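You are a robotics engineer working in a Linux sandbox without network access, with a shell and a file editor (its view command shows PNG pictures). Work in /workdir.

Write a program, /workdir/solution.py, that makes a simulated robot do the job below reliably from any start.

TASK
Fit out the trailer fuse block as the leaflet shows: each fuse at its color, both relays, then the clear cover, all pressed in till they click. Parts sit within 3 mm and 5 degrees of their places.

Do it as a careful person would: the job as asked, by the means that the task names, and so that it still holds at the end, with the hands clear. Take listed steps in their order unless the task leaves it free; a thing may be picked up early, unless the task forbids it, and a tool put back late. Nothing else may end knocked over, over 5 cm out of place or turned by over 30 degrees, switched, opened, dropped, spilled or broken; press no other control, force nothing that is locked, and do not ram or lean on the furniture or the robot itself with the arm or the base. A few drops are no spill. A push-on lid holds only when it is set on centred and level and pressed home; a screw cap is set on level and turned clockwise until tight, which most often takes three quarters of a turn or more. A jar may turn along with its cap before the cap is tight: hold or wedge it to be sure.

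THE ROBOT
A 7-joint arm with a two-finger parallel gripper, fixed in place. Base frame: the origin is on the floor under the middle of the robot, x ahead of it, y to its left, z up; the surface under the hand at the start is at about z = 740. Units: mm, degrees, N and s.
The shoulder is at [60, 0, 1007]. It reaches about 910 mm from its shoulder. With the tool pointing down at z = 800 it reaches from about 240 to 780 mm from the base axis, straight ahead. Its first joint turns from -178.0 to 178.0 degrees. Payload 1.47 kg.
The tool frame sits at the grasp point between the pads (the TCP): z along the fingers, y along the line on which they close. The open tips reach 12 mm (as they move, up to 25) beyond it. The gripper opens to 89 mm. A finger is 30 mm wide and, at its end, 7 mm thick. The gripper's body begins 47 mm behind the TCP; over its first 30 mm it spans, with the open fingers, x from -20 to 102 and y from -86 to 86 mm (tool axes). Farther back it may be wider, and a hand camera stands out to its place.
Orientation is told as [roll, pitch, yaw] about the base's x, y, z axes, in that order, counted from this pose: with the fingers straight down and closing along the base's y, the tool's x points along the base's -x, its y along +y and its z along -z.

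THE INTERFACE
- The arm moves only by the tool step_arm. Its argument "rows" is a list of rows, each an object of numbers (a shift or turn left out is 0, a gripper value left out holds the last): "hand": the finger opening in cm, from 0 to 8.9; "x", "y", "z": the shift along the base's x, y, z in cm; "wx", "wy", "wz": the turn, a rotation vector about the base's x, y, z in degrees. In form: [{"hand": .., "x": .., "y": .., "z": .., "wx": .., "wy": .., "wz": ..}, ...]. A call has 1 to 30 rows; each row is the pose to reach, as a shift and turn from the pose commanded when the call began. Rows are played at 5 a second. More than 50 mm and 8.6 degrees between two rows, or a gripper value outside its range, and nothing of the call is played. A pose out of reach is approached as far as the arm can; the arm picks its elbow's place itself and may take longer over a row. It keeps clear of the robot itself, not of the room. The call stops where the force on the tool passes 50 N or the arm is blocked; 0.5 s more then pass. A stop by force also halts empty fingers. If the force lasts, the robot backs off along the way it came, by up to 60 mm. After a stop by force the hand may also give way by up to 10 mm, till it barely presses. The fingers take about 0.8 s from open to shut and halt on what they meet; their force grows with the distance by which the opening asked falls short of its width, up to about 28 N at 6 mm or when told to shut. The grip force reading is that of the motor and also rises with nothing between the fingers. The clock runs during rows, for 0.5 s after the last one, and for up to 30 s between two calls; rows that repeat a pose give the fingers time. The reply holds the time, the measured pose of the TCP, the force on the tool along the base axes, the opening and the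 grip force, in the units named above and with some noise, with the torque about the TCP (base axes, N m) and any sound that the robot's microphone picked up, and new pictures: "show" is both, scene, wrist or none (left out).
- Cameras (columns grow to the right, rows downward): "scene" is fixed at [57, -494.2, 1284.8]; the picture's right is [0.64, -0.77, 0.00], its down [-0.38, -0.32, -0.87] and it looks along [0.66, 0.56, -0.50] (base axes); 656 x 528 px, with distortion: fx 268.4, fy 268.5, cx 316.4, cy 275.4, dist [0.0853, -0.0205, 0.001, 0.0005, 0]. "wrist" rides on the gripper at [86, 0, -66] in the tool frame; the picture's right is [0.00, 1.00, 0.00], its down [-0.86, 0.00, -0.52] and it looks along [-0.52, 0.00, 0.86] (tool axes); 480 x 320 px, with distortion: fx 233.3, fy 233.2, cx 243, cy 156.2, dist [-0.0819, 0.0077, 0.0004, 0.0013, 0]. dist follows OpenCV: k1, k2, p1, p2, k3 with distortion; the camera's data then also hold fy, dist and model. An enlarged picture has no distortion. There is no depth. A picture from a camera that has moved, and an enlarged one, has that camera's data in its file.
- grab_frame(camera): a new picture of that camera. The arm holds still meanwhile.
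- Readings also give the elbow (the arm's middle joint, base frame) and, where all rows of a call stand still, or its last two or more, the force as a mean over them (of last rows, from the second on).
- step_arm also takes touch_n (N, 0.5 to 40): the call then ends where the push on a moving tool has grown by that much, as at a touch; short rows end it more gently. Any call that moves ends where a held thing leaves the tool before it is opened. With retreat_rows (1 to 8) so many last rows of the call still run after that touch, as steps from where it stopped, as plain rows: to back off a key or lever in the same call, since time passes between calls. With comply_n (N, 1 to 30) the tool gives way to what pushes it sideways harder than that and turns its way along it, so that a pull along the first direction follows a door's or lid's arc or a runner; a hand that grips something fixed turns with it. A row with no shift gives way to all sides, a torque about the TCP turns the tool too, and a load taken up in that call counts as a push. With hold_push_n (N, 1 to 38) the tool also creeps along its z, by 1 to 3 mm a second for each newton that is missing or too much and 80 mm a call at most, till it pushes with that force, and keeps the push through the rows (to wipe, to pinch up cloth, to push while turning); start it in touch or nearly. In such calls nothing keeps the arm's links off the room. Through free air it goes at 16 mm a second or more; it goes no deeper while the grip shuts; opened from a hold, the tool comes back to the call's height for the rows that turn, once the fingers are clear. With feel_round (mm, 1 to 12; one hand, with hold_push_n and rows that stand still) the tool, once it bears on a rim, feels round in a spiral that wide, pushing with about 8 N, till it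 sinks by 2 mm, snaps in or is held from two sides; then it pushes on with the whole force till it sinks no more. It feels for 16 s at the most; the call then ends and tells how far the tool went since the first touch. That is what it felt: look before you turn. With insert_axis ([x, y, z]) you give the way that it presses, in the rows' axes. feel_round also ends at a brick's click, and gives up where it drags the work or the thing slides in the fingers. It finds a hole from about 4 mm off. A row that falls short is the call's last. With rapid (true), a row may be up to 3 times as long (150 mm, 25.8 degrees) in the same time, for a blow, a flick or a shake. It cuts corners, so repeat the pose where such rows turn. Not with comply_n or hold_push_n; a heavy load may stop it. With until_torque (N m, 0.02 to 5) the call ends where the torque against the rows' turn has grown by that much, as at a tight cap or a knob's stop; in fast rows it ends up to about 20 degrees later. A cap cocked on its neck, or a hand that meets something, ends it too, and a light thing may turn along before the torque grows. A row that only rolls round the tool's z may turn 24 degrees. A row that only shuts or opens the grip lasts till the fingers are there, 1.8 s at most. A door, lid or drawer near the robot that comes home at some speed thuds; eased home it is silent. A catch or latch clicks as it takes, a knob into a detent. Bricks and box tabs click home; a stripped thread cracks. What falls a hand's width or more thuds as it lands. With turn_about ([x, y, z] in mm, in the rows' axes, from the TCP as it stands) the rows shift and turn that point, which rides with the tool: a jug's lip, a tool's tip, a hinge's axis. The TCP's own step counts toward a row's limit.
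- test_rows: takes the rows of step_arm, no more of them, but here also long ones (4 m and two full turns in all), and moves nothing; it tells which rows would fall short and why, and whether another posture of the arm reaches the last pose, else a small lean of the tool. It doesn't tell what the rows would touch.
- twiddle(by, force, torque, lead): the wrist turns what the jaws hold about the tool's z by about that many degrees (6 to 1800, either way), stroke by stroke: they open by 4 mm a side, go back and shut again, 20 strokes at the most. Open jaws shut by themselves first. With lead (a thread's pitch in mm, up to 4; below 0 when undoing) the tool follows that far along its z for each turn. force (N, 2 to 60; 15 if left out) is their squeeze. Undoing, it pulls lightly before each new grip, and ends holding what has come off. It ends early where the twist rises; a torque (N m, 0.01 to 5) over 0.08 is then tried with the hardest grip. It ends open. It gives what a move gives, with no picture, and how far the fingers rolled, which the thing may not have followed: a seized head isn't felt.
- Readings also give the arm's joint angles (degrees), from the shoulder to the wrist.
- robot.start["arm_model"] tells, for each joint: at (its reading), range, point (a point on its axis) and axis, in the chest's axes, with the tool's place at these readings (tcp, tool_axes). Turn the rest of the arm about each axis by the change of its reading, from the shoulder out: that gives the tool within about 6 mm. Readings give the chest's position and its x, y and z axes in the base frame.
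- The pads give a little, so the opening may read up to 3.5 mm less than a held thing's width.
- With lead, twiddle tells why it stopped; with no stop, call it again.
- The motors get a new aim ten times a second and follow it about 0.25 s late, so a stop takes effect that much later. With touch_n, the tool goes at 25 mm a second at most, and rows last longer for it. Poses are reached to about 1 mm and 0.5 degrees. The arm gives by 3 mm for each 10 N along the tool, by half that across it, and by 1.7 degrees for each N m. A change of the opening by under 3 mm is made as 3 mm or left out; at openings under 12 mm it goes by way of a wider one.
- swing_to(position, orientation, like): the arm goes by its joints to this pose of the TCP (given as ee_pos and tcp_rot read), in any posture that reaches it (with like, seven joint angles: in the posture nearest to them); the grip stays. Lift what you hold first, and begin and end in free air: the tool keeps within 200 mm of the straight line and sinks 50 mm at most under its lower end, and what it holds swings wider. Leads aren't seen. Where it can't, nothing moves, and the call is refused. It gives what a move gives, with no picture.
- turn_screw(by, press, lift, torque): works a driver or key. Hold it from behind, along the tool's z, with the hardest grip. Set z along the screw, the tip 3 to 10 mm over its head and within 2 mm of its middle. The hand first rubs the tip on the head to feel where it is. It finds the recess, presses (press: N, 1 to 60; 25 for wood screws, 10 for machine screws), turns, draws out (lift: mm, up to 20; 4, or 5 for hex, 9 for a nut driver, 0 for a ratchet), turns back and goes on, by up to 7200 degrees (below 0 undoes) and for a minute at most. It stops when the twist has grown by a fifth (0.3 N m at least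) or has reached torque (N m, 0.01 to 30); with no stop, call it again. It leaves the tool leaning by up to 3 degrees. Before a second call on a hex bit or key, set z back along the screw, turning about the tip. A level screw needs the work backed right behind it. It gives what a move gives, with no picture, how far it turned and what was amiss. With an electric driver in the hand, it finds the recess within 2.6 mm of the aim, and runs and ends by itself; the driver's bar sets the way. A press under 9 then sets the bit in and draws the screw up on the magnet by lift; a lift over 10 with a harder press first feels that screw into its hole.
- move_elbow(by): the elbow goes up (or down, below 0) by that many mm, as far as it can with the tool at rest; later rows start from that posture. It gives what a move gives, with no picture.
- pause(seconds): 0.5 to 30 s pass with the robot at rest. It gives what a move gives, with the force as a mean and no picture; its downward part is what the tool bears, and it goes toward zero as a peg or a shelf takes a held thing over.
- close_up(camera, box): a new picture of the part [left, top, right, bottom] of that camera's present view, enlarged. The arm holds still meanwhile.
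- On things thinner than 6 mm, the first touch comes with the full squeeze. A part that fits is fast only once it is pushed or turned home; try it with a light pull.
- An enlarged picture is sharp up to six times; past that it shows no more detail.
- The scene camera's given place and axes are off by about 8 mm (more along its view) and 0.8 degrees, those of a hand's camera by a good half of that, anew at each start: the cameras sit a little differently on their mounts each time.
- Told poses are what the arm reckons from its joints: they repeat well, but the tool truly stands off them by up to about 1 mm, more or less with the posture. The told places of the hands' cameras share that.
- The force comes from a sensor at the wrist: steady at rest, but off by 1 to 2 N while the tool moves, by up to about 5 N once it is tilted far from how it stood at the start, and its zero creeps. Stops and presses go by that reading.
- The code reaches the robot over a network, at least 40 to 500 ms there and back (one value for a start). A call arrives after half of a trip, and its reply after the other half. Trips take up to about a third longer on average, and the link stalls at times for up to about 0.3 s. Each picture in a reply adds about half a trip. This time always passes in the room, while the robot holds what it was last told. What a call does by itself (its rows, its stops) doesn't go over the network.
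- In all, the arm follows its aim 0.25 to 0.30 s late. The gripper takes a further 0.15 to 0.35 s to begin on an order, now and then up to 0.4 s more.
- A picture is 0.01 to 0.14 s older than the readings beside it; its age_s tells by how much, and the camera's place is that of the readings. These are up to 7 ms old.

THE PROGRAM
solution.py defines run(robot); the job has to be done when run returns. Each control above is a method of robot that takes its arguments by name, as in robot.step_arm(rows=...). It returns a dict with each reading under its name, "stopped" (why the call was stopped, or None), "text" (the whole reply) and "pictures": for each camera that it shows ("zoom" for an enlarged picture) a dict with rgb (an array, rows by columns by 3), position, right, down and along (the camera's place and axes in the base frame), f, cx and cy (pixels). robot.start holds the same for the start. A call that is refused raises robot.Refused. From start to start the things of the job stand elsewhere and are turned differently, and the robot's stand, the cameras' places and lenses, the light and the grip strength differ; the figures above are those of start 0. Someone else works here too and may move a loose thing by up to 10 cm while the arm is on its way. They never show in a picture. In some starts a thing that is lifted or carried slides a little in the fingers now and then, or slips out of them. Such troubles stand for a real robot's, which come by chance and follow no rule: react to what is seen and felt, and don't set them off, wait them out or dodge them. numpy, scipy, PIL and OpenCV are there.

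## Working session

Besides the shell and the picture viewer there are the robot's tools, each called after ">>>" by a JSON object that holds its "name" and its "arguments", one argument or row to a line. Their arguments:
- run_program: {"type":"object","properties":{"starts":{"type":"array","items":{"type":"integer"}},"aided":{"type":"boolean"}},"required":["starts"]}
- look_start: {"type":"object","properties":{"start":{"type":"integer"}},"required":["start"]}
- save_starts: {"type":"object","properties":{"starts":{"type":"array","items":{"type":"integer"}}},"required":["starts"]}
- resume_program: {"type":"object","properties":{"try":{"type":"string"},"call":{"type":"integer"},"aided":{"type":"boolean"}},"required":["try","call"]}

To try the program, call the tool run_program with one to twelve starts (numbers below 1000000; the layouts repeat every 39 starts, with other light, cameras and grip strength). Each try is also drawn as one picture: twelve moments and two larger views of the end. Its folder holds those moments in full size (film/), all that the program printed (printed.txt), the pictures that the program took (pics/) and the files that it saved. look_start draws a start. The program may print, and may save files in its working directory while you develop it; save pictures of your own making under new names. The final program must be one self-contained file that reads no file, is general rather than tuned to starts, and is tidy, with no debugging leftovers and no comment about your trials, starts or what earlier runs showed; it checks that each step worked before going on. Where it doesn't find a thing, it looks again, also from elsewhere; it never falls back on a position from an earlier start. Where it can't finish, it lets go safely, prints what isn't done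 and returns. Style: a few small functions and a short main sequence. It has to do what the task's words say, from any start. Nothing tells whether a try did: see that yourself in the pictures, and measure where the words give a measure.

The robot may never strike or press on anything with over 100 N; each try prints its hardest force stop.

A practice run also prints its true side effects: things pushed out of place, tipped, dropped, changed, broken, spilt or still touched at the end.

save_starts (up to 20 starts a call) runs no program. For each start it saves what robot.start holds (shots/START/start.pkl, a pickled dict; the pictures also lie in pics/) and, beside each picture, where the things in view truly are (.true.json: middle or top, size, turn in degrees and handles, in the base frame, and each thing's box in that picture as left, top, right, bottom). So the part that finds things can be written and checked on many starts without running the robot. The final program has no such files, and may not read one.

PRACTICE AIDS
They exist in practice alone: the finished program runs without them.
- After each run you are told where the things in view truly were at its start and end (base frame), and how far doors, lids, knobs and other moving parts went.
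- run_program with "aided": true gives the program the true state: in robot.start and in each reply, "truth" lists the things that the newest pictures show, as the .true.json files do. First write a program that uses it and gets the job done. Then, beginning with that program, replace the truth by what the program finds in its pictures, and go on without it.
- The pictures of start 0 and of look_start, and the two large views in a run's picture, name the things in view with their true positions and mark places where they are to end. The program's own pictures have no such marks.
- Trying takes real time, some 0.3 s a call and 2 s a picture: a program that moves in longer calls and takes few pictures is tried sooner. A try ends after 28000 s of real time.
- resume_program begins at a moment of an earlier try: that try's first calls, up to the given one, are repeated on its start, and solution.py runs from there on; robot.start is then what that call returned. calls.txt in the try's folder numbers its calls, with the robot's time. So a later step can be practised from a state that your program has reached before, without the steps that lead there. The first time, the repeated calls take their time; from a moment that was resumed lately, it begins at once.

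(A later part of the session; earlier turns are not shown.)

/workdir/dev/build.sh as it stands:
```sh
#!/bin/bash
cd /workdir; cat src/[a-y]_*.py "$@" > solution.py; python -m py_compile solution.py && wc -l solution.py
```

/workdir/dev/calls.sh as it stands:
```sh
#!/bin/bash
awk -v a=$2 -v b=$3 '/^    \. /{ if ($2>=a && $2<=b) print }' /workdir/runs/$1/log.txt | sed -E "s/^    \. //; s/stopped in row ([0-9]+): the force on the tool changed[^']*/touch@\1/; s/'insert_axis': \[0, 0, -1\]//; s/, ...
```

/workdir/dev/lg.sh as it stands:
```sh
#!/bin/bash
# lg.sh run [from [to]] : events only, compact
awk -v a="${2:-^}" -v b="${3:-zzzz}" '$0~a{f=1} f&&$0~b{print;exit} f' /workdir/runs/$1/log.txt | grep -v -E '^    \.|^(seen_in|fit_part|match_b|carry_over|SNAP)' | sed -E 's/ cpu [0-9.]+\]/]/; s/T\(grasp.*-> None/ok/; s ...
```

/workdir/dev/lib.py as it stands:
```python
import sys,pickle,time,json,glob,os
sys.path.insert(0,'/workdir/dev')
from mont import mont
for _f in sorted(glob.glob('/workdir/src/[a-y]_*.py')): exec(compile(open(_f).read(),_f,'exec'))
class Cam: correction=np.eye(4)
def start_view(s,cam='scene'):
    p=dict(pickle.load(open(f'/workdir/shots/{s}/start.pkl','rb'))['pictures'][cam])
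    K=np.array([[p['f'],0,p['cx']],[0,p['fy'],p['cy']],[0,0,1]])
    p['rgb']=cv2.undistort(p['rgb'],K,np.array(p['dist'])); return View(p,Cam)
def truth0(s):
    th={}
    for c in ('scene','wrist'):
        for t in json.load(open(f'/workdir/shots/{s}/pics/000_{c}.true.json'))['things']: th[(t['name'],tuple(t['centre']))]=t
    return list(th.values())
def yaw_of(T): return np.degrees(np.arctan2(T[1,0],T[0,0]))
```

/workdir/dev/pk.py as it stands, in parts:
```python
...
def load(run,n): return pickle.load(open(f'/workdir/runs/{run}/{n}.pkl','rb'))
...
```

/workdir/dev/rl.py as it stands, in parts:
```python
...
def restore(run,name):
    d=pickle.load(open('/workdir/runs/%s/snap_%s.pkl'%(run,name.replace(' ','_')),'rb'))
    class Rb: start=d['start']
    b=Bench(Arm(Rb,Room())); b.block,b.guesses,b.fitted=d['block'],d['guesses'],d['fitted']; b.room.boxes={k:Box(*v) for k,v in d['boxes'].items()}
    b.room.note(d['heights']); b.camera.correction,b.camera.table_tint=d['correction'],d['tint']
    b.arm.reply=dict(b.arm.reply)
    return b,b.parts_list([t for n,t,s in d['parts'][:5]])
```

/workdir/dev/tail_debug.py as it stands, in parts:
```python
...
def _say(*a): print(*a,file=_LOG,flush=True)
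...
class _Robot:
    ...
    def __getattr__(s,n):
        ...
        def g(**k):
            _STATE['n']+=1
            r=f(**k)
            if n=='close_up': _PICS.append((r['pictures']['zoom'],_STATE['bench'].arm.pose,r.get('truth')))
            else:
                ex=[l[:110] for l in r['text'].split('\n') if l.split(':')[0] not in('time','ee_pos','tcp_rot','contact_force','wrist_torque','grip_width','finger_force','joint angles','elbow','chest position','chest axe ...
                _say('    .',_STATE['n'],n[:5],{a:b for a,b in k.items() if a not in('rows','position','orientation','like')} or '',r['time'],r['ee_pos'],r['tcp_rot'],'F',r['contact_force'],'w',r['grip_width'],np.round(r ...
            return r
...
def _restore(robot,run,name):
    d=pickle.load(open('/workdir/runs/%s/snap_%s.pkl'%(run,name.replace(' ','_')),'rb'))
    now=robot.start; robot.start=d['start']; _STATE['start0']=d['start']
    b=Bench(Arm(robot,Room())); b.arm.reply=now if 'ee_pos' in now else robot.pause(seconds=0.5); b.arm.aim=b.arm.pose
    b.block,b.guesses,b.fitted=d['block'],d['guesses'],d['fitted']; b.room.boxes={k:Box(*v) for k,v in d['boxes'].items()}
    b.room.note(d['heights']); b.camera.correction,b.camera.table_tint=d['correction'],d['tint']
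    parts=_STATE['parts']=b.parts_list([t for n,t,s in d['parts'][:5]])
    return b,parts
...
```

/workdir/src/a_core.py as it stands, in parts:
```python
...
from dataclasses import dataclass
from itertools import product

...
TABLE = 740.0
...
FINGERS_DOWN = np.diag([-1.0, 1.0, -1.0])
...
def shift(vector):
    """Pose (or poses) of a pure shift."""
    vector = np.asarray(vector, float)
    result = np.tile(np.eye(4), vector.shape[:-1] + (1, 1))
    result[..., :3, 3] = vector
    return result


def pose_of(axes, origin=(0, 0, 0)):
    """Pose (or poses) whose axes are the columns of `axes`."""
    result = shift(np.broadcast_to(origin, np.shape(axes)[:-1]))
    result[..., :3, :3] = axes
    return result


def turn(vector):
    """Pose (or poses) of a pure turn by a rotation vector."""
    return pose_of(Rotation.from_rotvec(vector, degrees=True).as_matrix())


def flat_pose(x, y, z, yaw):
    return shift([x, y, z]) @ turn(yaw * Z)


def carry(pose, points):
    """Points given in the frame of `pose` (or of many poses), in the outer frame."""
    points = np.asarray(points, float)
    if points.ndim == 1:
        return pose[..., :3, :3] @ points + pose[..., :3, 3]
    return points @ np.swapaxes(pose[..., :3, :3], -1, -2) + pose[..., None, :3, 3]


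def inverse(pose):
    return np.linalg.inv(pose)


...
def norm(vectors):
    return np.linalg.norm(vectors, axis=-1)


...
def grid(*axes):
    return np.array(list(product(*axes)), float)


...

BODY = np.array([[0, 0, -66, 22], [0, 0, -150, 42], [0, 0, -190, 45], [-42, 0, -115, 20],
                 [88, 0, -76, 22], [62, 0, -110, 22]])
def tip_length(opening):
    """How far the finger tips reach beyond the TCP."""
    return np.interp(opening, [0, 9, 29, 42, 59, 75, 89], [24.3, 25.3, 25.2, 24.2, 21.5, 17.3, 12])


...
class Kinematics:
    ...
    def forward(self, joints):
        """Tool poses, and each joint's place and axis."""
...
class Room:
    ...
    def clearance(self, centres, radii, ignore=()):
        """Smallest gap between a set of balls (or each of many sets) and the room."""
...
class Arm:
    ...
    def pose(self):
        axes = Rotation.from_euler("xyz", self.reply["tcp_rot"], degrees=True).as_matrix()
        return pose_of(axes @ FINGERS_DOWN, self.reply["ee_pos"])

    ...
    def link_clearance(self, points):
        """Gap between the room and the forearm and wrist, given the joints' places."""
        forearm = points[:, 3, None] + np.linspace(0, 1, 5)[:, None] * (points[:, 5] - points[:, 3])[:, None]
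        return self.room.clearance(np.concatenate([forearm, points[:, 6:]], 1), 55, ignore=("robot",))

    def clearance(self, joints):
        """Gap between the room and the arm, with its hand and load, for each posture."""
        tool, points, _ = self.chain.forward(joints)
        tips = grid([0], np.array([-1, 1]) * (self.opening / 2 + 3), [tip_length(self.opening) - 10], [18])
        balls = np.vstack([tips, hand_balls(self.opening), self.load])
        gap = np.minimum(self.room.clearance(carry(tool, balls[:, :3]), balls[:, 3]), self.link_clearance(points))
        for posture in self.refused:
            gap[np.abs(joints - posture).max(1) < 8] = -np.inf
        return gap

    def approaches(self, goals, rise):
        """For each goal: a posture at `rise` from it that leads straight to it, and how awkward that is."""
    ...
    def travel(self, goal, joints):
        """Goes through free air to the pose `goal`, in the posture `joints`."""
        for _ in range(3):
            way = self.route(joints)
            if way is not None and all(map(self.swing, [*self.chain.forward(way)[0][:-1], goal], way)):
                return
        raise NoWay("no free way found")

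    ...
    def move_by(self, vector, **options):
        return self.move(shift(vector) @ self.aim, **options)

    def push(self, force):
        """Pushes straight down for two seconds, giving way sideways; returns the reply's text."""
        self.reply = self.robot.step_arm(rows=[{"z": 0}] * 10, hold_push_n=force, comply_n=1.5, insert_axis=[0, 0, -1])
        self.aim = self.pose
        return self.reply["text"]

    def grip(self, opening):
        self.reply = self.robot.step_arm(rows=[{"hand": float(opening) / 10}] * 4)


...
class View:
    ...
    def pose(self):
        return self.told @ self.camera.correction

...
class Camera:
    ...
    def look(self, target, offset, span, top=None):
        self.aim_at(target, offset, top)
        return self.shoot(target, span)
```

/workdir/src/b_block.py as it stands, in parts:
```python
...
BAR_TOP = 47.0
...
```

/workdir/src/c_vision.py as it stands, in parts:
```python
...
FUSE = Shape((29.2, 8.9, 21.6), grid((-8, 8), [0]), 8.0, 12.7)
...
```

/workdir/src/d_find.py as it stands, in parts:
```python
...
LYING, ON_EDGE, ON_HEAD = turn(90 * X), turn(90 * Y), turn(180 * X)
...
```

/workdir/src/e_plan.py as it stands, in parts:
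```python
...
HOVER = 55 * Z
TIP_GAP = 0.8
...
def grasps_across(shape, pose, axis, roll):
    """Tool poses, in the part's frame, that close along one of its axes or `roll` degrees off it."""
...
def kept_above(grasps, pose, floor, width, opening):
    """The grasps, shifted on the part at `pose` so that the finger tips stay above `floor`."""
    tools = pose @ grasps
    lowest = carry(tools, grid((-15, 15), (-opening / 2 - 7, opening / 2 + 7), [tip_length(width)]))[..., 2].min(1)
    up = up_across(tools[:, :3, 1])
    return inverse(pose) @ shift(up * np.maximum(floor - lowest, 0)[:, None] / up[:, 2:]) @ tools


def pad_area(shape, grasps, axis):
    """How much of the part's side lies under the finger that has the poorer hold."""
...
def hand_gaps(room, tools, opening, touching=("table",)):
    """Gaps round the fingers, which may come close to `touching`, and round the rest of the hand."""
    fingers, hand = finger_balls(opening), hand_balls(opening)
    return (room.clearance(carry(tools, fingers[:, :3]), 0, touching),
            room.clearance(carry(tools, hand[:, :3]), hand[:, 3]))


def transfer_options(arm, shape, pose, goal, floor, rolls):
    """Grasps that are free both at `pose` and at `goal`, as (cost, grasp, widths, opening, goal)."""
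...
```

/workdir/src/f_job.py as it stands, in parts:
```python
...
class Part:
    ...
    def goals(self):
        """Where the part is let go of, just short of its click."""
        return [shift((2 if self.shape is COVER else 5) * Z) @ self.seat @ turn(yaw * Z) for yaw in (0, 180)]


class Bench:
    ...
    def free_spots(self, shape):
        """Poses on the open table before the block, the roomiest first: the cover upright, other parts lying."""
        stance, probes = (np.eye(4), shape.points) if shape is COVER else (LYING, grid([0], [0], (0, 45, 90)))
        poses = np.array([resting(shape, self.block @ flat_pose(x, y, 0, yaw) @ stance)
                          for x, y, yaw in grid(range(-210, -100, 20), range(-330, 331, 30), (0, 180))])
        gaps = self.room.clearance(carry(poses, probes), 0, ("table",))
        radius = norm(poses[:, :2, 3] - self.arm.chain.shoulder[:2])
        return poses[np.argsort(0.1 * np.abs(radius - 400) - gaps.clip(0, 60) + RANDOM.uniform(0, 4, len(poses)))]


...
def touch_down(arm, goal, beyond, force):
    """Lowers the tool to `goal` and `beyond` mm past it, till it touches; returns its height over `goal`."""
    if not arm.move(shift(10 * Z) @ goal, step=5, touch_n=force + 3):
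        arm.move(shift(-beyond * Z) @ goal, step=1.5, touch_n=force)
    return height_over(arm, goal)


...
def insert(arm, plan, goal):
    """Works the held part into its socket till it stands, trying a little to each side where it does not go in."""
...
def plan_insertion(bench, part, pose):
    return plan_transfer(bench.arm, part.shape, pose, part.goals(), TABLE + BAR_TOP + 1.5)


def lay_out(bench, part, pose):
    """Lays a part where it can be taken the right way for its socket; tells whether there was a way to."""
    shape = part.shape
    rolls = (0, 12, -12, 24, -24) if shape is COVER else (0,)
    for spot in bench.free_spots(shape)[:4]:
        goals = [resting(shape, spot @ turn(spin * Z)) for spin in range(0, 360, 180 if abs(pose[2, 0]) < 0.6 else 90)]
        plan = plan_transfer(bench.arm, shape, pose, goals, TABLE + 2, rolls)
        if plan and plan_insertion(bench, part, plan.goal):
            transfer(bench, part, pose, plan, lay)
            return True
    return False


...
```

```bash
cd /workdir && tail -8 runs/018_start7/log.txt | cut -c1-200; tail -8 runs/018_start8/log.txt | cut -c1-200; tail -22 runs/018_start7/calls.txt | cut -c1-150; dev/lg.sh 018_start6 | tail -22; grep END runs/018*/log.txt
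```

```text
    . 51 swing  69.5 [397.6, -140.4, 965.2] [-18.9, 29.5, 162.4] F [0.2, 0.2, -0.1] w 88.8 [-48, -36, 13, 156, 50, 48, -55] 
    . 53 swing  74.1 [388.7, -152.9, 982.3] [1.0, 32.4, -170.8] F [-0.3, 0.5, 0.2] w 88.8 [-50, -40, 14, 157, 45, 47, -73] 
    . 54 swing  75.4 [390.1, -134.0, 974.6] [-6.2, 34.8, -174.9] F [-0.1, 0.1, 0.1] w 88.8 [-57, -42, 20, 157, 55, 54, -77] 
    . 55 swing  76.7 [393.7, -118.7, 985.0] [-16.6, 32.5, 173.1] F [-0.5, 0.1, -0.4] w 88.8 [-55, -41, 18, 155, 53, 58, -65] 
    . 57 swing  81.5 [422.8, -133.8, 1003.7] [-12.0, 18.8, 167.0] F [-0.4, 0.4, 0.3] w 88.8 [-36, -29, 7, 143, 25, 54, -32] 
    . 58 swing  83.2 [479.0, -163.9, 1022.4] [0.0, 16.0, 158.9] F [-0.5, 0.1, -0.1] w 88.8 [-21, -17, 0, 130, 0, 51, 0] 
    . 59 step_  84.5 [478.9, -163.9, 1022.3] [-0.1, 16.0, 158.9] F [-0.4, 0.2, 0.0] w 88.8 [-21, -17, 0, 130, 0, 51, 0] 
END 
    . 46 step_  56.5 [451.4, -130.6, 886.1] [-14.7, -4.1, 111.0] F [0.1, 0.1, 0.0] w 88.8 [-27, -9, 4, 143, 22, 40, 30] 
    . 48 swing  58.8 [413.0, -134.1, 955.9] [-19.6, 13.8, 142.9] F [-0.3, 0.2, -0.8] w 88.8 [-44, -29, 14, 151, 35, 47, -17] 
    . 51 swing  66.3 [380.6, -155.7, 979.5] [-6.9, 15.5, 171.3] F [-0.2, 0.2, -0.5] w 88.8 [-51, -33, 16, 147, 26, 57, -42] 
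    . 52 swing  67.5 [387.1, -162.8, 1011.8] [-6.5, 22.0, 167.0] F [-0.4, 0.4, -0.8] w 88.8 [-65, -41, 25, 146, 38, 60, -47] 
    . 55 swing  70.0 [419.5, -159.9, 1026.3] [-5.6, 17.7, 162.8] F [0.1, 0.1, -0.6] w 88.8 [-41, -30, 11, 139, 18, 55, -23] 
    . 56 swing  71.4 [469.4, -161.7, 1022.1] [-0.1, 16.1, 158.6] F [-0.2, -0.1, -0.1] w 88.8 [-21, -19, 0, 132, 0, 51, 0] 
    . 57 step_  72.5 [469.3, -161.7, 1021.9] [-0.2, 16.2, 158.5] F [0.0, -0.2, -0.1] w 88.8 [-21, -19, 0, 132, 0, 51, 0] 
END 
36 47.6 s close_up
37 49.4 s swing_to
38 50.9 s swing_to
39 52.1 s step_arm
40 52.5 s close_up
41 54.7 s swing_to
42 56.0 s step_arm
43 56.3 s close_up
44 59.1 s swing_to
45 61.2 s step_arm
46 61.6 s close_up
47 63.7 s swing_to
48 66.7 s swing_to
49 68.1 s swing_to
50 69.5 s swing_to
51 74.1 s swing_to
52 75.4 s swing_to
53 76.7 s swing_to
54 81.5 s swing_to
55 83.2 s swing_to
56 84.5 s step_arm
57 84.8 s close_up
plan_transfer -> T(grasp [0,1.7,0.3] z[-0,1,0.03] w29 o41 q[53,25,1,109,2,46,-87] q[24,13,1,126,2,41,-112]) [p51 c235]
plan_transfer -> None [p51 c235]
lay_out green fuse P([377.8,447.6,744.5] r[-84,-39,39]) -> False [p51 c235]
plan_slide -> (P([377.8,447.6,773.2] r[90,156,0]),[54.9,24.6,-0.3,108.4,0.2,47,-65.5],[-19.3,-23,0]) [p51 c235]
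touch_down 6 3 -> -0.40 [p51 c240]
slide_out green fuse P([377.8,447.6,744.5] r[-84,-39,39]) -> None [p51 c242]
inspect green fuse [358.5,424.7,744.5] -> P([358.7,425.4,744.5] r[45,-98,-98]) [p55 c256]
plan_transfer -> None [p55 c256]
plan_transfer -> T(grasp [0,-1.7,-0.3] z[-0,-1,-0.03] w29 o41 q[57,20,-1,116,-2,44,-82] q[34,7,1,136,3,38,78]) [p55 c256]
plan_transfer -> None [p55 c256]
plan_transfer -> T(grasp [0,-1.7,-0.3] z[-0,-1,-0.03] w29 o41 q[57,20,-1,116,-2,44,-82] q[35,10,1,131,3,39,78]) [p55 c256]
plan_transfer -> None [p55 c256]
plan_transfer -> T(grasp [0,-1.7,0.3] z[-0,-1,0.03] w29 o41 q[53,20,1,116,2,43,-87] q[24,13,1,126,2,41,-112]) [p55 c256]
plan_transfer -> None [p55 c256]
plan_transfer -> T(grasp [0,-1.7,0.3] z[-0,-1,0.03] w29 o41 q[53,20,1,116,2,43,-87] q[23,10,1,130,3,40,-113]) [p55 c256]
plan_transfer -> None [p55 c256]
lay_out green fuse P([358.7,425.4,744.5] r[45,-98,-98]) -> False [p55 c256]
plan_slide -> (P([358.7,425.4,773.2] r[90,156,0]),[55.2,19.8,-0.3,115.8,0.2,44.5,-65.2],[30,0,0]) [p55 c256]
touch_down 6 3 -> -0.40 [p55 c261]
slide_out green fuse P([358.7,425.4,744.5] r[45,-98,-98]) -> None [p55 c263]
install green fuse -> False [p55 c263]
END 
runs/018_start10/log.txt:END red fu:[0, 20, 45],t0 yellow:[0, 44, 45],t0 green:[0, 92, 45],t0 orange:[0, -4, 45],t0 blue f:[0, 68, 46],t1 relay:[-1, -42, 49],t1 relay:[-1, -85, 49],t1 fuse b:[0, 0, 50],t0
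runs/018_start3/log.txt:END green:[2, 92, 46],t0 relay:[-75, -62, 12],t90 fuse h:[-104, -26, 36],t14
runs/018_start5/log.txt:END red fu:[0, 19, 45],t0 yellow:[0, 43, 45],t0 green:[0, 91, 45],t0 orange:[0, -5, 45],t0 blue f:[0, 67, 45],t0 relay:[-1, -43, 49],t0 relay:[-1, -86, 49],t1 fuse b:[0, -1, 50],t0
runs/018_start6/log.txt:END 
runs/018_start7/log.txt:END 
runs/018_start8/log.txt:END 
```

View /workdir/runs/018_start3/film.png

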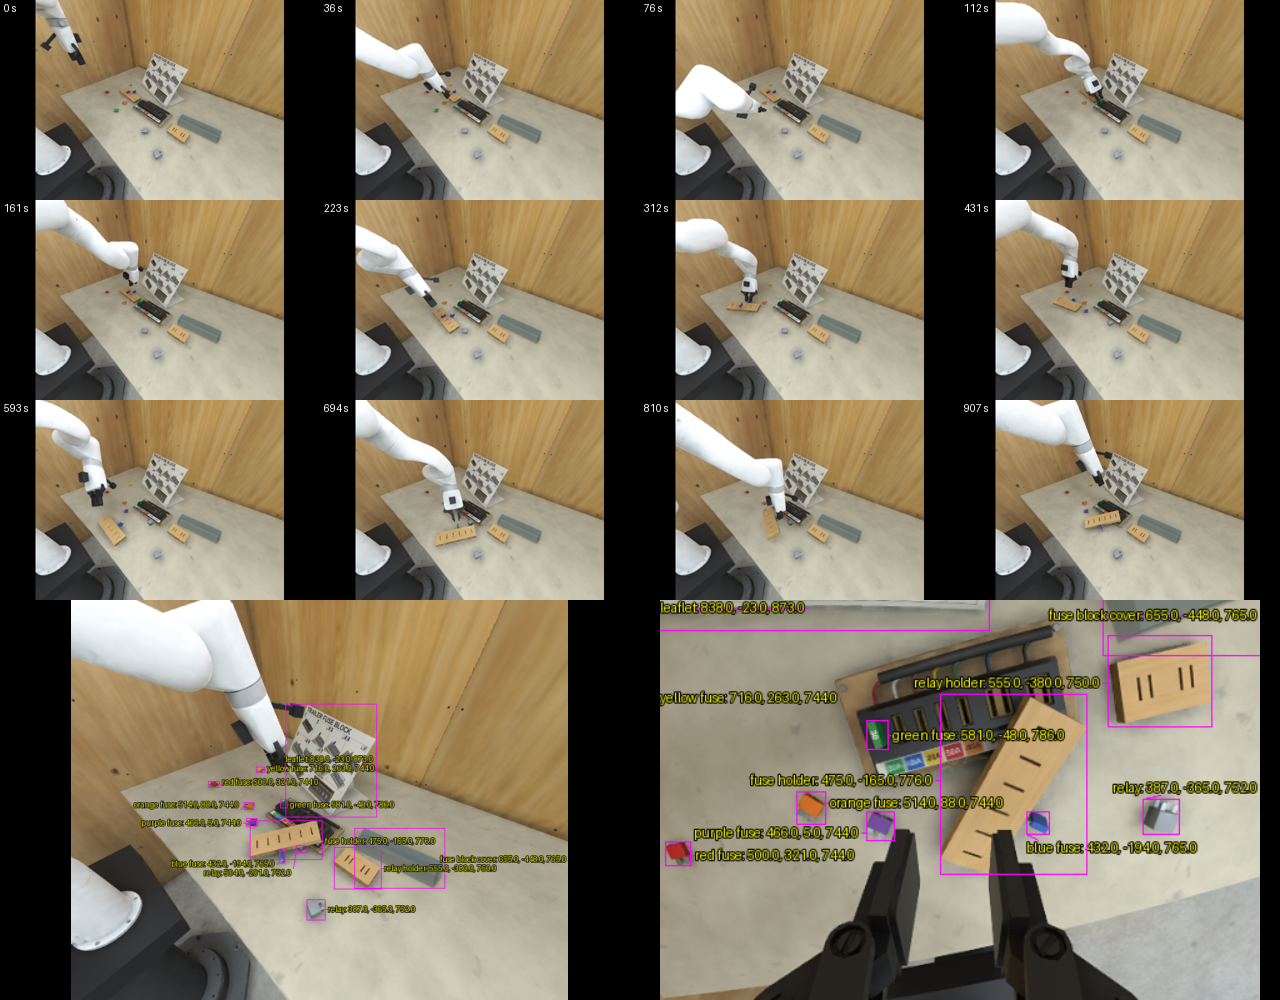

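```bash
cd /workdir
grep -h -i "refus" runs/018_start[78]/calls.txt | head -3; cd dev && cat > t_env.py <<'EOF'
from rl import *
import re
b,parts=restore('016_start1','blue fuse'); ch=b.arm.chain
Q=[]
for f in glob.glob('/workdir/runs/01[5-9]*/log.txt'):
    for l in open(f):
        m=re.search(r'swing .* w [\d.]+ (\[[^\]]*\])',l)
        if m: Q.append(eval(m.group(1)))
Q=np.array(Q,float); print(len(Q),Q.min(0),Q.max(0))
T,P,_=ch.forward(Q); E=P[:,3]
print(ch.points.round())
i=np.argsort(E[:,0])[:12]
for k in i: print(Q[k],E[k].round(),P[k,5].round(),T[k,:3,3].round())
print('wrist near'); d=norm((P[:,5]-ch.shoulder))
for k in np.argsort(d)[:6]: print(Q[k],E[k].round(),P[k,5].round(),d[k].round())
EOF
python t_env.py; sed -n 1,200p ../runs/018_start7/log.txt | tail -19 | cut -c1-170 | head -12
```

```text
2872 [ -88.  -51.  -89.   36. -157.  -68. -162.] [110.  83.  56. 170. 165. 122. 165.]
[[  60.    0. 1007.]
 [  60.    0. 1007.]
 [  64.   -3. 1300.]
 [ 106.  -34. 1299.]
 [ 388. -244. 1283.]
 [ 388. -244. 1283.]
 [ 449. -289. 1186.]]
[ -41.  -40.    0.  147.   17.   74. -100.] [ -52.   97. 1265.] [ 213. -132. 1239.] [ 310. -133. 1000.]
[ -42.  -40.    0.  149.   17.   73. -100.] [ -50.   99. 1265.] [ 209. -134. 1227.] [ 304. -135.  987.]
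[-24. -34.   2. 143.  18.  72. -99.] [ -49.   51. 1279.] [ 273.  -83. 1241.] [ 366.  -55. 1002.]
[-18. -33.  12. 120.  10.  70.  -8.] [ -47.   47. 1281.] [ 290.   10. 1372.] [4.540e+02 1.000e+00 1.173e+03]
[ 27. -34.   0. 148. -14.  55.  48.] [ -47.  -54. 1279.] [ 260.  102. 1211.] [387. 124. 988.]
[-34. -36.   1. 149.  14.  55. -48.] [ -47.   74. 1275.] [ 242. -116. 1213.] [ 368. -156.  991.]
[-19. -33.  12. 121.  10.  70.  -8.] [ -47.   48. 1281.] [ 291.    5. 1366.] [ 452.   -7. 1165.]
[ 44. -42. -11. 144. -10.  62.   8.] [ -47. -117. 1259.] [ 238.   89. 1261.] [ 354.  167. 1044.]
[  0. -31.  -1. 161.   0.  72.   0.] [-4.600e+01 -1.000e+00  1.285e+03] [ 266.   -4. 1125.] [244.  -1. 867.]
[-33. -35.  -2. 146.  11.  57. -45.] [ -46.   67. 1277.] [ 241. -130. 1227.] [ 365. -172. 1005.]
[ -3. -31.   3. 157.   9.  80.   0.] [ -46.    9. 1285.] [ 277.    2. 1147.] [239.  32. 893.]
[-24. -34.  16. 120.  13.  71. -11.] [ -46.   63. 1278.] [ 289.   15. 1372.] [4.520e+02 1.000e+00 1.172e+03]
wrist near
[-34. -25.   2. 170. -32.  33. -98.] [  -2.   44. 1295.] [ 216.  -97. 1059.] 191.0
[  4. -26.   0. 170.  -1.  39. -40.] [ -21.   -5. 1294.] [ 242.   13. 1062.] 191.0
[ -40.  -30.    1.  169.   -9.   41. -103.] [ -17.   66. 1287.] [ 202. -114. 1080.] 196.0
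[ 12. -31.   0. 168.  -6.  42. -48.] [ -44.  -22. 1285.] [ 240.   39. 1088.] 201.0
[-29. -17.  -2. 168. -50.  18. -94.] [  28.   16. 1303.] [ 230. -102. 1041.] 201.0
[ -49.  -29.   -3.  167.    9.   45. -105.] [  -5.   71. 1289.] [ 177. -151. 1086.] 206.0
    . 35 step_  47.3 [403.2, -188.3, 1091.4] [-0.1, 8.1, -179.9] F [0.1, 0.3, 0.2] w 88.8 [-31, -23, 0, 121, 4, 75, -32] 
    . 37 swing  49.4 [442.8, -122.1, 989.4] [0.7, 11.8, -179.9] F [0.1, 0.4, -0.2] w 88.8 [-19, -22, 0, 138, 4, 52, -21] 
    . 38 swing  50.9 [434.0, -44.7, 897.1] [0.3, 16.2, 180.0] F [0.0, 0.1, -0.2] w 88.8 [-8, -22, 1, 157, 4, 30, -11] 
    . 39 step_  52.1 [434.0, -45.0, 897.1] [0.2, 16.2, 179.9] F [-0.2, 0.1, -0.1] w 88.8 [-8, -22, 1, 157, 4, 30, -11] 
    . 41 swing  54.7 [434.2, -245.5, 897.0] [0.0, 16.2, -179.9] F [-0.2, 0.3, 0.2] w 88.8 [-33, -6, -3, 141, 17, 34, -49] 
    . 42 step_  56.0 [434.2, -245.4, 897.1] [0.0, 16.2, -179.9] F [-0.4, 0.3, 0.0] w 88.8 [-33, -6, -3, 141, 17, 34, -49] 
    . 44 swing  59.1 [461.6, -133.5, 886.0] [-14.5, -4.1, 111.1] F [-0.1, 0.4, 0.0] w 88.8 [-30, -7, 7, 141, 22, 40, 30] 
    . 45 step_  61.2 [461.6, -132.9, 886.3] [-14.4, -3.8, 111.2] F [0.0, 0.3, 0.1] w 88.8 [-30, -7, 7, 141, 22, 40, 30] 
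    . 47 swing  63.7 [424.5, -139.3, 946.8] [-17.1, 13.8, 143.3] F [-0.4, 0.3, 0.2] w 88.8 [-38, -25, 11, 150, 29, 42, -12] 
    . 49 swing  66.7 [424.0, -124.1, 939.2] [-25.0, 12.3, 146.7] F [0.1, 0.3, 0.2] w 88.8 [-30, -23, 0, 150, 35, 45, -22] 
    . 50 swing  68.1 [412.8, -127.6, 946.0] [-28.5, 19.5, 151.2] F [-0.2, 0.4, -0.3] w 88.8 [-35, -27, 2, 153, 45, 47, -39] 
    . 51 swing  69.5 [397.6, -140.4, 965.2] [-18.9, 29.5, 162.4] F [0.2, 0.2, -0.1] w 88.8 [-48, -36, 13, 156, 50, 48, -55] 
```

```bash
cd /workdir/dev && cat > t_s6.py <<'EOF'
from rl import *
b,parts=restore('018_start6','green fuse'); arm=b.arm; part=parts[0]
print({k:(carry(inverse(b.block),v.pose[:3,3]).round(),np.round(v.size)) for k,v in b.room.boxes.items() if k in('leaflet','cover')})
for spot in b.free_spots(FUSE)[:14]:
    o=[x for g in part.goals() for x in transfer_options(arm,FUSE,spot,g,TABLE+BAR_TOP+1.5,(0,))]
    print(carry(inverse(b.block),spot[:3,3]).round(),spot[:2,3].round(),spot[:3,2].round(1),len(o),plan_insertion(b,part,spot) is not None)
h=b.room.heights; im=cv2.applyColorMap((h*5).astype(np.uint8),cv2.COLORMAP_JET)[::-1,::-1]
cv2.imwrite('/workdir/pics/m.png',cv2.resize(im,None,fx=.45,fy=.45))
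EOF
python t_s6.py;  ../dev/lg.sh 018_start6 | head -16
```

```text
{'leaflet': (array([346., -47.,  99.]), array([150, 426, 303])), 'cover': (array([  74., -331.,   26.]), array([ 63., 231.,  55.]))}
[-210.   30.    4.] [409. 253.] [ 0.7 -0.7  0. ] 0 False
[-210.  -60.    4.] [473. 190.] [-0.7  0.7  0. ] 0 False
[-190.   30.    4.] [423. 268.] [ 0.7 -0.7  0. ] 0 False
[-190.  -60.    4.] [487. 204.] [-0.7  0.7  0. ] 0 False
[-210.  330.    4.] [198. 466.] [-0.7  0.7  0. ] 108 True
[-210. -240.    4.] [600.  62.] [ 0.7 -0.7  0. ] 48 False
[-150. -210.    4.] [621. 126.] [ 0.7 -0.7  0. ] 0 False
[-210. -300.    4.] [642.  20.] [ 0.7 -0.7  0. ] 0 False
[-190. -240.    4.] [614.  76.] [ 0.7 -0.7  0. ] 0 False
[-210. -270.    4.] [621.  41.] [ 0.7 -0.7  0. ] 0 False
[-170. -270.    4.] [649.  69.] [ 0.7 -0.7  0. ] 0 False
[-190. -300.    4.] [656.  34.] [ 0.7 -0.7  0. ] 0 False
[-170.  -60.    4.] [501. 218.] [-0.7  0.7  0. ] 0 False
[-150. -240.    4.] [642. 104.] [ 0.7 -0.7  0. ] 0 False
calibrate -> (P([579.2,380.4,740] r[0,0,45]),(green,blue,yellow,red)) [p15 c53]
fit_leaflet -> (,0.80) [p15 c53]
inspect green fuse [296.7,398.7,755] -> P([295.8,394.4,744.5] r[46,-97,-97]) [p19 c67]
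plan_transfer -> None [p19 c67]
plan_transfer -> T(grasp [0,-1.7,-0.3] z[-0,-1,-0.03] w29 o41 q[61,11,-1,129,-3,40,-78] q[34,7,1,136,3,38,78]) [p19 c67]
plan_transfer -> None [p19 c67]
plan_transfer -> T(grasp [0,-1.7,-0.3] z[-0,-1,-0.03] w29 o41 q[61,11,-1,129,-3,40,-78] q[35,10,1,131,3,39,78]) [p19 c67]
plan_transfer -> None [p19 c67]
plan_transfer -> T(grasp [-0,-1.7,0.3] z[-0,-1,0.03] w29 o41 q[59,11,-1,130,3,39,-84] q[23,10,1,130,3,40,-113]) [p19 c67]
plan_transfer -> None [p19 c67]
plan_transfer -> T(grasp [-0,-1.7,0.3] z[-0,-1,0.03] w29 o41 q[59,11,-1,130,3,39,-84] q[24,13,1,126,2,41,-112]) [p19 c67]
plan_transfer -> None [p19 c67]
lay_out green fuse P([295.8,394.4,744.5] r[46,-97,-97]) -> False [p19 c67]
plan_slide -> (P([295.8,394.4,773.2] r[90,156,0]),[59.4,10.1,-0.3,129.7,0.1,40.2,-60.9],[29.5,5.2,0]) [p19 c67]
touch_down 6 3 -> -0.10 [p19 c72]
slide_out green fuse P([295.8,394.4,744.5] r[46,-97,-97]) -> None [p19 c74]
```

```bash
cd /workdir/dev && cat >> t_s6.py <<'EOF'
spot=b.block@flat_pose(-210,30,4.45,0)@LYING
for spot in b.free_spots(FUSE)[:3]:
  goal=part.goals()[0]
  for goal in part.goals():
    g=grasps_across(FUSE,spot,0,0); g=g[(goal@g)[:,2,2]<-0.35]
    for fr,l in ((spot,TABLE+TIP_GAP),(goal,TABLE+48.5)): g=kept_above(g,fr,l,29.2,41.2)
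    a=pad_area(FUSE,g,0); g=g[a>42]
    print(len(g),[np.max(x).round(1) for x in hand_gaps(b.room,spot@g,41)],[np.max(x).round(1) for x in hand_gaps(b.room,goal@g,41,('table','bar'))], np.sort(np.minimum(hand_gaps(b.room,spot@g,41)[1],hand_gaps(b.room,goal@g,41,('table','bar'))[1]))[-3:].round(1))
EOF
python t_s6.py | tail -6
```

```text
78 [np.float64(62.0), np.float64(1.6)] [np.float64(25.4), np.float64(40.5)] [1.6 1.6 1.6]
78 [np.float64(62.0), np.float64(1.6)] [np.float64(25.4), np.float64(39.3)] [1.6 1.6 1.6]
78 [np.float64(60.4), np.float64(-8.0)] [np.float64(25.4), np.float64(40.5)] [-8. -8. -8.]
78 [np.float64(60.4), np.float64(-8.0)] [np.float64(25.4), np.float64(39.3)] [-8. -8. -8.]
78 [np.float64(57.5), np.float64(2.0)] [np.float64(25.4), np.float64(40.5)] [2. 2. 2.]
78 [np.float64(57.5), np.float64(2.0)] [np.float64(25.4), np.float64(39.3)] [2. 2. 2.]
```

View /workdir/pics/m.png

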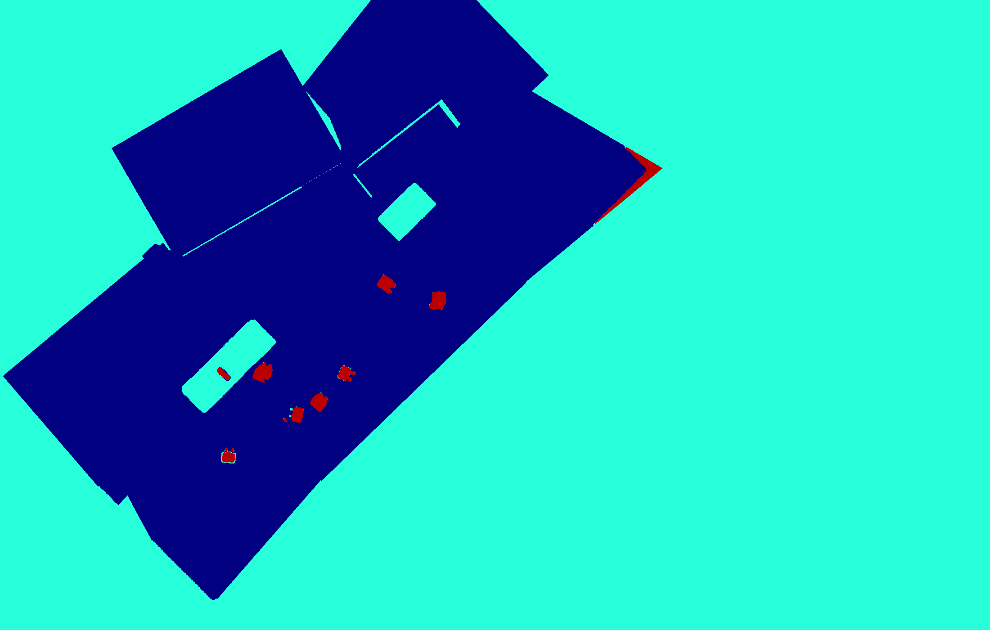

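```bash
cd /workdir && cat > dev/ed.py <<'EOF'
def sub(path, old, new, count=1):
    s=open(path).read(); assert s.count(old)>=1, (path, old[:60]); open(path,'w').write(s.replace(old,new) if count==0 else s.replace(old,new,count))
def between(path, start, end, new):
    s=open(path).read(); a=s.index(start); b=s.index(end,a) if end else len(s); open(path,'w').write(s[:a]+new+s[b:])
A,B,C,D,E,F=['/workdir/src/'+n+'.py' for n in 'a_core b_block c_vision d_find e_plan f_job'.split()]; T='/workdir/dev/tail_debug.py'
EOF
python - <<'EOF'
import sys; sys.path.insert(0,'dev'); from ed import *
sub(A,'''        """Gap between the room and the forearm and wrist, given the joints' places."""''','''        """Gap round the elbow, forearm and wrist, given the joints' places."""''')
sub(A,'''        return self.room.clearance(np.concatenate([forearm, points[:, 6:]], 1), 55, ignore=("robot",))''',
'''        gap = self.room.clearance(np.concatenate([forearm, points[:, 6:]], 1), 55, ignore=("robot",))
        return np.minimum(gap, points[:, 3, 0] - ELBOW_STOP)''')
sub(A,'BODY = np','ELBOW_STOP = -55\nBODY = np')
sub(A,'''            gap[np.abs(joints - posture).max(1) < 8] = -np.inf''','''            if np.abs(self.joints - posture).max() > 8:
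                gap[np.abs(joints - posture).max(1) < 8] = -np.inf''')
sub(A,'import product','import islice, product')
sub(F,'grid([0], [0], (0, 45, 90))','grid([0], [0], range(0, 161, 40))')
sub(F,'''    for spot in bench.free_spots(shape)[:4]:
        goals = [resting''','''    spots = (spot for spot in bench.free_spots(shape)[:50] if plan_insertion(bench, part, spot))
    for spot in islice(spots, 4):
        goals = [resting''')
sub(T,'''            r=f(**k)
''','''            try: r=f(**k)
            except s.Refused as e: _say('REFUSED',n,np.round(k.get('like',[])).tolist(),e); raise
''')
EOF
dev/lg.sh 018_start3 'install green' 'does not' | cut -c1-200; a=$(grep -A0 "^pick_up" runs/018_start3/log.txt | sed -n 2p | sed -E 's/.*call ([0-9]+).*/\1/'); echo $a; W=170 dev/calls.sh 018_start3 $((a-3)) $((a+8)); grep -E "^($((a-1))|$a) " runs/018_start3/calls.txt
```

```text
install green fuse -> True [p18 c100]
inspect blue fuse [643.5,109.7,755] -> P([643.6,114,771.5] r[0,0,-5]) [p22 c113]
plan_transfer -> T(grasp [-0.3,0,-7.7] z[-0.03,0,-1] w9 o21 q[10,33,0,92,0,57,16] q[-8,18,0,110,0,54,-8]) [p22 c113]
check_place blue fuse -> P([643.6,114,771.5] r[0,0,-5]) [p23 c117]
touch_down 0 3 -> -0.09 [p23 c120]
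pick_up -> P([-0.2,0,17.3] r[-180,0,3]) [p23 c121]
touch_down 0 4 -> 37.99 [p23 c128]
touch_down 0 4 -> 38.89 [p23 c131]
touch_down 0 4 -> 38.19 [p23 c134]
touch_down 0 4 -> 40.49 [p23 c137]
touch_down 0 4 -> 37.89 [p23 c140]
insert !! it does not go in
--bash: --: arithmetic syntax error: operand expected (error token is "-")
```

```bash
cd /workdir && W=170 dev/calls.sh 018_start3 118 129; sed -n 116,124p runs/018_start3/calls.txt; python - <<'EOF'
import json
for s in (3,18,23):
    for c in ('scene','wrist'):
        for t in json.load(open(f'/workdir/shots/{s}/pics/000_{c}.true.json'))['things']:
            if (t['tilt']==0 and 'cover' not in t['name'] and 'leaf' not in t['name']): print(s,c,t['name'],t['centre'],t['yaw'],t['foot_top_z'])
EOF
```

```text
118  165.1 [644.1,114.2,843.6] [0.1,-1.9,175.1] F [0.1,-0.2,-0.2] w 20.7  
119 {touch_n: 6} 167.7 [644.0,114.0,798.6] [0.1,-1.9,175.1] F [0.0,-0.2,0.0] w 20.7  
120 {touch_n: 3} 169.8 [644.3,114.2,788.7] [0.1,-1.9,175.1] F [0.2,0.0,0.0] w 20.7  
121  171.8 [644.4,114.3,788.8] [0.1,-1.9,175.0] F [0.2,-0.2,-0.1] w 9.4  
122 {touch_n: 30} 174.8 [644.3,113.9,844.2] [-0.1,-2.0,175.1] F [0.0,-0.1,-1.9] w 9.0  
123 swing  176.3 [628.5,59.1,871.5] [5.6,-4.1,-169.6] F [0.2,-0.2,-1.8] w 9.0  
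124 swing  177.3 [601.7,8.9,899.7] [1.7,-7.0,-165.0] F [0.2,0.3,-1.7] w 9.0  
125 swing  178.3 [583.2,-30.5,903.2] [-2.9,-6.2,-169.7] F [0.3,0.1,-1.9] w 9.0  
126 swing  179.3 [579.7,-71.6,869.3] [0.1,-1.9,180.0] F [0.3,-0.1,-2.1] w 9.0  
127  180.3 [579.6,-71.5,869.2] [0.1,-2.0,-180.0] F [0.2,0.0,-1.9] w 9.0  
128 {touch_n: 7} 181.9 [579.8,-71.6,852.3] [0.1,-2.0,180.0] F [0.2,-0.2,-1.7] w 9.0  [touch@5]
129  182.9 [580.0,-71.6,857.0] [0.1,-2.0,-180.0] F [0.1,-0.4,-2.0] w 9.0  
116 163.8 s step_arm
117 163.9 s close_up
118 165.1 s step_arm
119 167.7 s step_arm
120 169.8 s step_arm
121 171.8 s step_arm
122 174.8 s step_arm
123 176.3 s swing_to
124 177.3 s swing_to
3 scene blue fuse [645.0, 114.0, 765.0] 85.0 [748.0, 782.0]
3 scene purple fuse [608.0, 150.0, 765.0] -95.0 [747.0, 782.0]
3 scene fuse holder [606.0, 133.0, 750.0] -95.0 [740.0, 760.0]
3 wrist blue fuse [645.0, 114.0, 765.0] 85.0 [748.0, 782.0]
3 wrist purple fuse [608.0, 150.0, 765.0] -95.0 [747.0, 782.0]
3 wrist fuse holder [606.0, 133.0, 750.0] -95.0 [740.0, 760.0]
18 scene red fuse [559.0, 135.0, 765.0] 90.0 [748.0, 782.0]
18 scene purple fuse [590.0, 68.0, 765.0] -90.0 [747.0, 782.0]
18 scene fuse holder [590.0, 50.0, 750.0] -90.0 [740.0, 760.0]
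18 wrist red fuse [559.0, 135.0, 765.0] 90.0 [748.0, 782.0]
18 wrist purple fuse [590.0, 68.0, 765.0] -90.0 [747.0, 782.0]
18 wrist fuse holder [590.0, 50.0, 750.0] -90.0 [740.0, 760.0]
23 scene yellow fuse [598.0, 321.0, 765.0] -89.0 [748.0, 782.0]
23 scene relay holder [555.0, -280.0, 750.0] -90.0 [740.0, 760.0]
23 wrist yellow fuse [598.0, 321.0, 765.0] -89.0 [748.0, 782.0]
23 wrist relay holder [555.0, -280.0, 750.0] -90.0 [740.0, 760.0]
```

```bash
cd /workdir && cat > dev/exp2.py <<'EOF'

def _tr(robot,b,*names):
    r=robot._r.grab_frame(camera='scene'); th=r.get('truth'); th=th['things'] if isinstance(th,dict) else th
    _say('   truth',[(t['name'],t['centre'],t['tilt'],t['yaw']) for t in th or [] if any(n in t['name'] for n in names)])
def _experiment(robot):
    b,parts=_restore(robot,'018_start3','blue fuse'); arm=b.arm
    P=flat_pose(643.6,114,771.5,-5); inward=-P[:3,0]
    arm.grip(0)
    tools=np.array([shift(P[:3,3]*[1,1,0]+28*inward+760*Z)@turn(4*np.cross(Z,inward))@turn((-5+yaw)*Z)@pose_of(FINGERS_DOWN)@shift(-tip_length(0)*Z) for yaw in (90,-90)])
    q,c=arm.approaches(tools,HOVER); goal=tools[c.argmin()]
    arm.travel(shift(HOVER)@goal,q[c.argmin()])
    touch_down(arm,goal,3,3); arm.push(15); _tr(robot,b,'blue','fuse holder','purple')
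    for o in (15,25,35,45):
        arm.grip(o); _tr(robot,b,'blue','fuse holder')
    arm.move_by(HOVER); _tr(robot,b,'blue','fuse holder','purple')
    b.camera.look(P[:3,3],200*Z,150)
EOF
dev/build.sh dev/tail_debug.py dev/exp2.py; sed -n 108,115p runs/018_start3/calls.txt
```

```text
1353 solution.py
108 147.9 s close_up
109 149.5 s swing_to
110 151.0 s swing_to
111 152.7 s swing_to
112 153.7 s step_arm
113 153.7 s close_up
114 160.6 s swing_to
115 162.0 s swing_to
```

>>> {"name": "resume_program", "arguments": {
  "try": "018_start3",
  "call": 113,
  "aided": true
}}

```text
start 3: the program ran to its end; ended at 184 s after 26 calls; force stops 1, the hardest at 50 N; side effects: none; picture: runs/019_start3/film.png
truly, at the start (base frame, mm): red fuse middle [500.0, 321.0, 744.0], turned 176.0 degrees; yellow fuse middle [716.0, 263.0, 744.0], turned -79.0 degrees; green fuse middle [425.0, 64.0, 744.0], turned 134.0 degrees; orange fuse middle [514.0, 88.0, 744.0], turned 130.0 degrees; blue fuse middle [645.0, 114.0, 765.0], turned 85.0 degrees; relay middle [435.0, -220.0, 752.0], turned 130.0 degrees; relay middle [387.0, -365.0, 752.0], turned -26.0 degrees; fuse block cover middle [655.0, -448.0, 765.0], turned -83.0 degrees; purple fuse middle [608.0, 150.0, 765.0], turned -95.0 degrees; fuse holder middle [606.0, 133.0, 750.0], turned -95.0 degrees
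truly, at the end (base frame, mm): red fuse middle [500.0, 321.0, 744.0], turned 176.0 degrees; yellow fuse middle [716.0, 263.0, 744.0], turned -79.0 degrees; green fuse middle [581.0, -48.0, 786.0], turned 90.0 degrees; orange fuse middle [514.0, 88.0, 744.0], turned 130.0 degrees; blue fuse middle [667.0, 114.0, 765.0], turned 87.0 degrees; relay middle [435.0, -220.0, 752.0], turned 130.0 degrees; relay middle [387.0, -365.0, 752.0], turned -26.0 degrees; fuse block cover middle [655.0, -448.0, 765.0], turned -83.0 degrees; purple fuse middle [627.0, 149.0, 765.0], turned -93.0 degrees; fuse holder middle [627.0, 131.0, 750.0], turned -93.0 degrees; leaflet middle [838.0, -23.0, 873.0], turned -108.0 degrees
```

```bash
cd /workdir && grep -v swing runs/019_start3/log.txt | sed -E "s/\[-?[0-9]+(, -?[0-9]+){6}\]//" | cut -c1-220 | head -30
```

```text
    . 1 step_  155.2 [563.7, 16.8, 917.5] [-29.2, 23.4, 178.4] F [0.0, -0.1, -0.2] w 0.0  
    . 7 step_ {'touch_n': 6} 163.1 [613.9, 116.5, 794.0] [4.3, 0.1, -95.0] F [-0.2, -0.1, 0.1] w 0.0  
    . 8 step_ {'touch_n': 3} 165.4 [613.8, 116.5, 784.6] [4.2, 0.1, -95.0] F [-0.1, -0.1, 0.5] w 0.0  ['stopped in row 9: the force on the tool changed by as much as was asked; the commanded pose now lies on the ro']
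touch_down P([614.0, 116.6, 784.2] r[130, 120, 4]) 3 3 -> 0.36 [pic 0 call 8 cpu 0.0]
    . 9 step_ {'hold_push_n': 15, 'comply_n': 1.5, 'insert_axis': [0, 0, -1]} 168.0 [615.6, 117.1, 784.3] [4.3, 0.0, -95.0] F [-0.9, -0.3, 15.1] w 0.0  
   truth [('blue fuse', [646.0, 114.0, 765.0], 0, 85.0), ('purple fuse', [609.0, 151.0, 764.0], 0, -95.0), ('fuse holder', [608.0, 133.0, 750.0], 0, -95.0)]
    . 10 step_  170.3 [615.9, 118.0, 785.4] [4.3, 0.0, -95.0] F [0.9, 1.0, 2.4] w 14.8  
   truth [('blue fuse', [653.0, 114.0, 765.0], 0, 85.0), ('fuse holder', [614.0, 133.0, 750.0], 0, -95.0)]
    . 11 step_  172.2 [615.3, 117.3, 785.5] [4.1, 0.0, -95.0] F [-1.8, 0.5, 3.8] w 25.0  
   truth [('blue fuse', [656.0, 114.0, 765.0], 1, 86.0), ('fuse holder', [617.0, 132.0, 750.0], 0, -94.0)]
    . 12 step_  174.5 [615.1, 117.4, 786.0] [4.1, 0.0, -95.0] F [0.5, 0.4, 1.2] w 34.3  
   truth [('blue fuse', [662.0, 114.0, 765.0], 1, 87.0), ('fuse holder', [622.0, 132.0, 750.0], 0, -93.0)]
    . 13 step_  176.4 [614.8, 117.3, 785.1] [4.0, 0.0, -95.0] F [-0.8, -0.6, 0.5] w 45.6  
   truth [('blue fuse', [667.0, 114.0, 765.0], 2, 87.0), ('fuse holder', [627.0, 131.0, 750.0], 0, -93.0)]
    . 14 step_  177.7 [611.4, 116.3, 828.8] [3.7, -0.4, -95.0] F [0.0, -0.2, 0.0] w 45.6  
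   truth [('blue fuse', [667.0, 114.0, 765.0], 2, 87.0), ('purple fuse', [627.0, 149.0, 765.0], 0, -93.0), ('fuse holder', [627.0, 131.0, 750.0], 0, -93.0)]
    . 19 step_  184.0 [579.5, 102.2, 883.3] [-0.1, 16.2, -169.2] F [-0.1, 0.0, -0.2] w 45.6  
```

```bash
cd /workdir && python - <<'EOF'
import sys; sys.path.insert(0,'dev'); from ed import *
between('dev/exp2.py',"    touch_down(arm,goal,3,3)","    arm.move_by(HOVER)","""    touch_down(arm,goal,3,3)
    for o in (15,28,42):
        arm.reply=robot.step_arm(rows=[{'z':0}]*6+[{'hand':o/10}]*8,hold_push_n=25,insert_axis=[0,0,-1]); arm.aim=arm.pose; _tr(robot,b,'blue','fuse holder')
""")
EOF
dev/build.sh dev/tail_debug.py dev/exp2.py
```

```text
1353 solution.py
```

>>> {"name": "resume_program", "arguments": {
  "try": "018_start3",
  "call": 113,
  "aided": true
}}

```text
start 3: the program ran to its end; ended at 182 s after 22 calls; force stops 0; side effects: none; picture: runs/020_start3/film.png
truly, at the start (base frame, mm): red fuse middle [500.0, 321.0, 744.0], turned 176.0 degrees; yellow fuse middle [716.0, 263.0, 744.0], turned -79.0 degrees; green fuse middle [425.0, 64.0, 744.0], turned 134.0 degrees; orange fuse middle [514.0, 88.0, 744.0], turned 130.0 degrees; blue fuse middle [645.0, 114.0, 765.0], turned 85.0 degrees; relay middle [435.0, -220.0, 752.0], turned 130.0 degrees; relay middle [387.0, -365.0, 752.0], turned -26.0 degrees; fuse block cover middle [655.0, -448.0, 765.0], turned -83.0 degrees; purple fuse middle [608.0, 150.0, 765.0], turned -95.0 degrees; fuse holder middle [606.0, 133.0, 750.0], turned -95.0 degrees
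truly, at the end (base frame, mm): red fuse middle [500.0, 321.0, 744.0], turned 176.0 degrees; yellow fuse middle [716.0, 263.0, 744.0], turned -79.0 degrees; green fuse middle [581.0, -48.0, 786.0], turned 90.0 degrees; orange fuse middle [514.0, 88.0, 744.0], turned 130.0 degrees; blue fuse middle [661.0, 113.0, 763.0], turned 82.0 degrees; relay middle [435.0, -220.0, 752.0], turned 130.0 degrees; relay middle [387.0, -365.0, 752.0], turned -26.0 degrees; fuse block cover middle [655.0, -448.0, 765.0], turned -83.0 degrees; purple fuse middle [624.0, 151.0, 765.0], turned -98.0 degrees; fuse holder middle [622.0, 134.0, 750.0], turned -98.0 degrees; leaflet middle [838.0, -23.0, 873.0], turned -108.0 degrees
```

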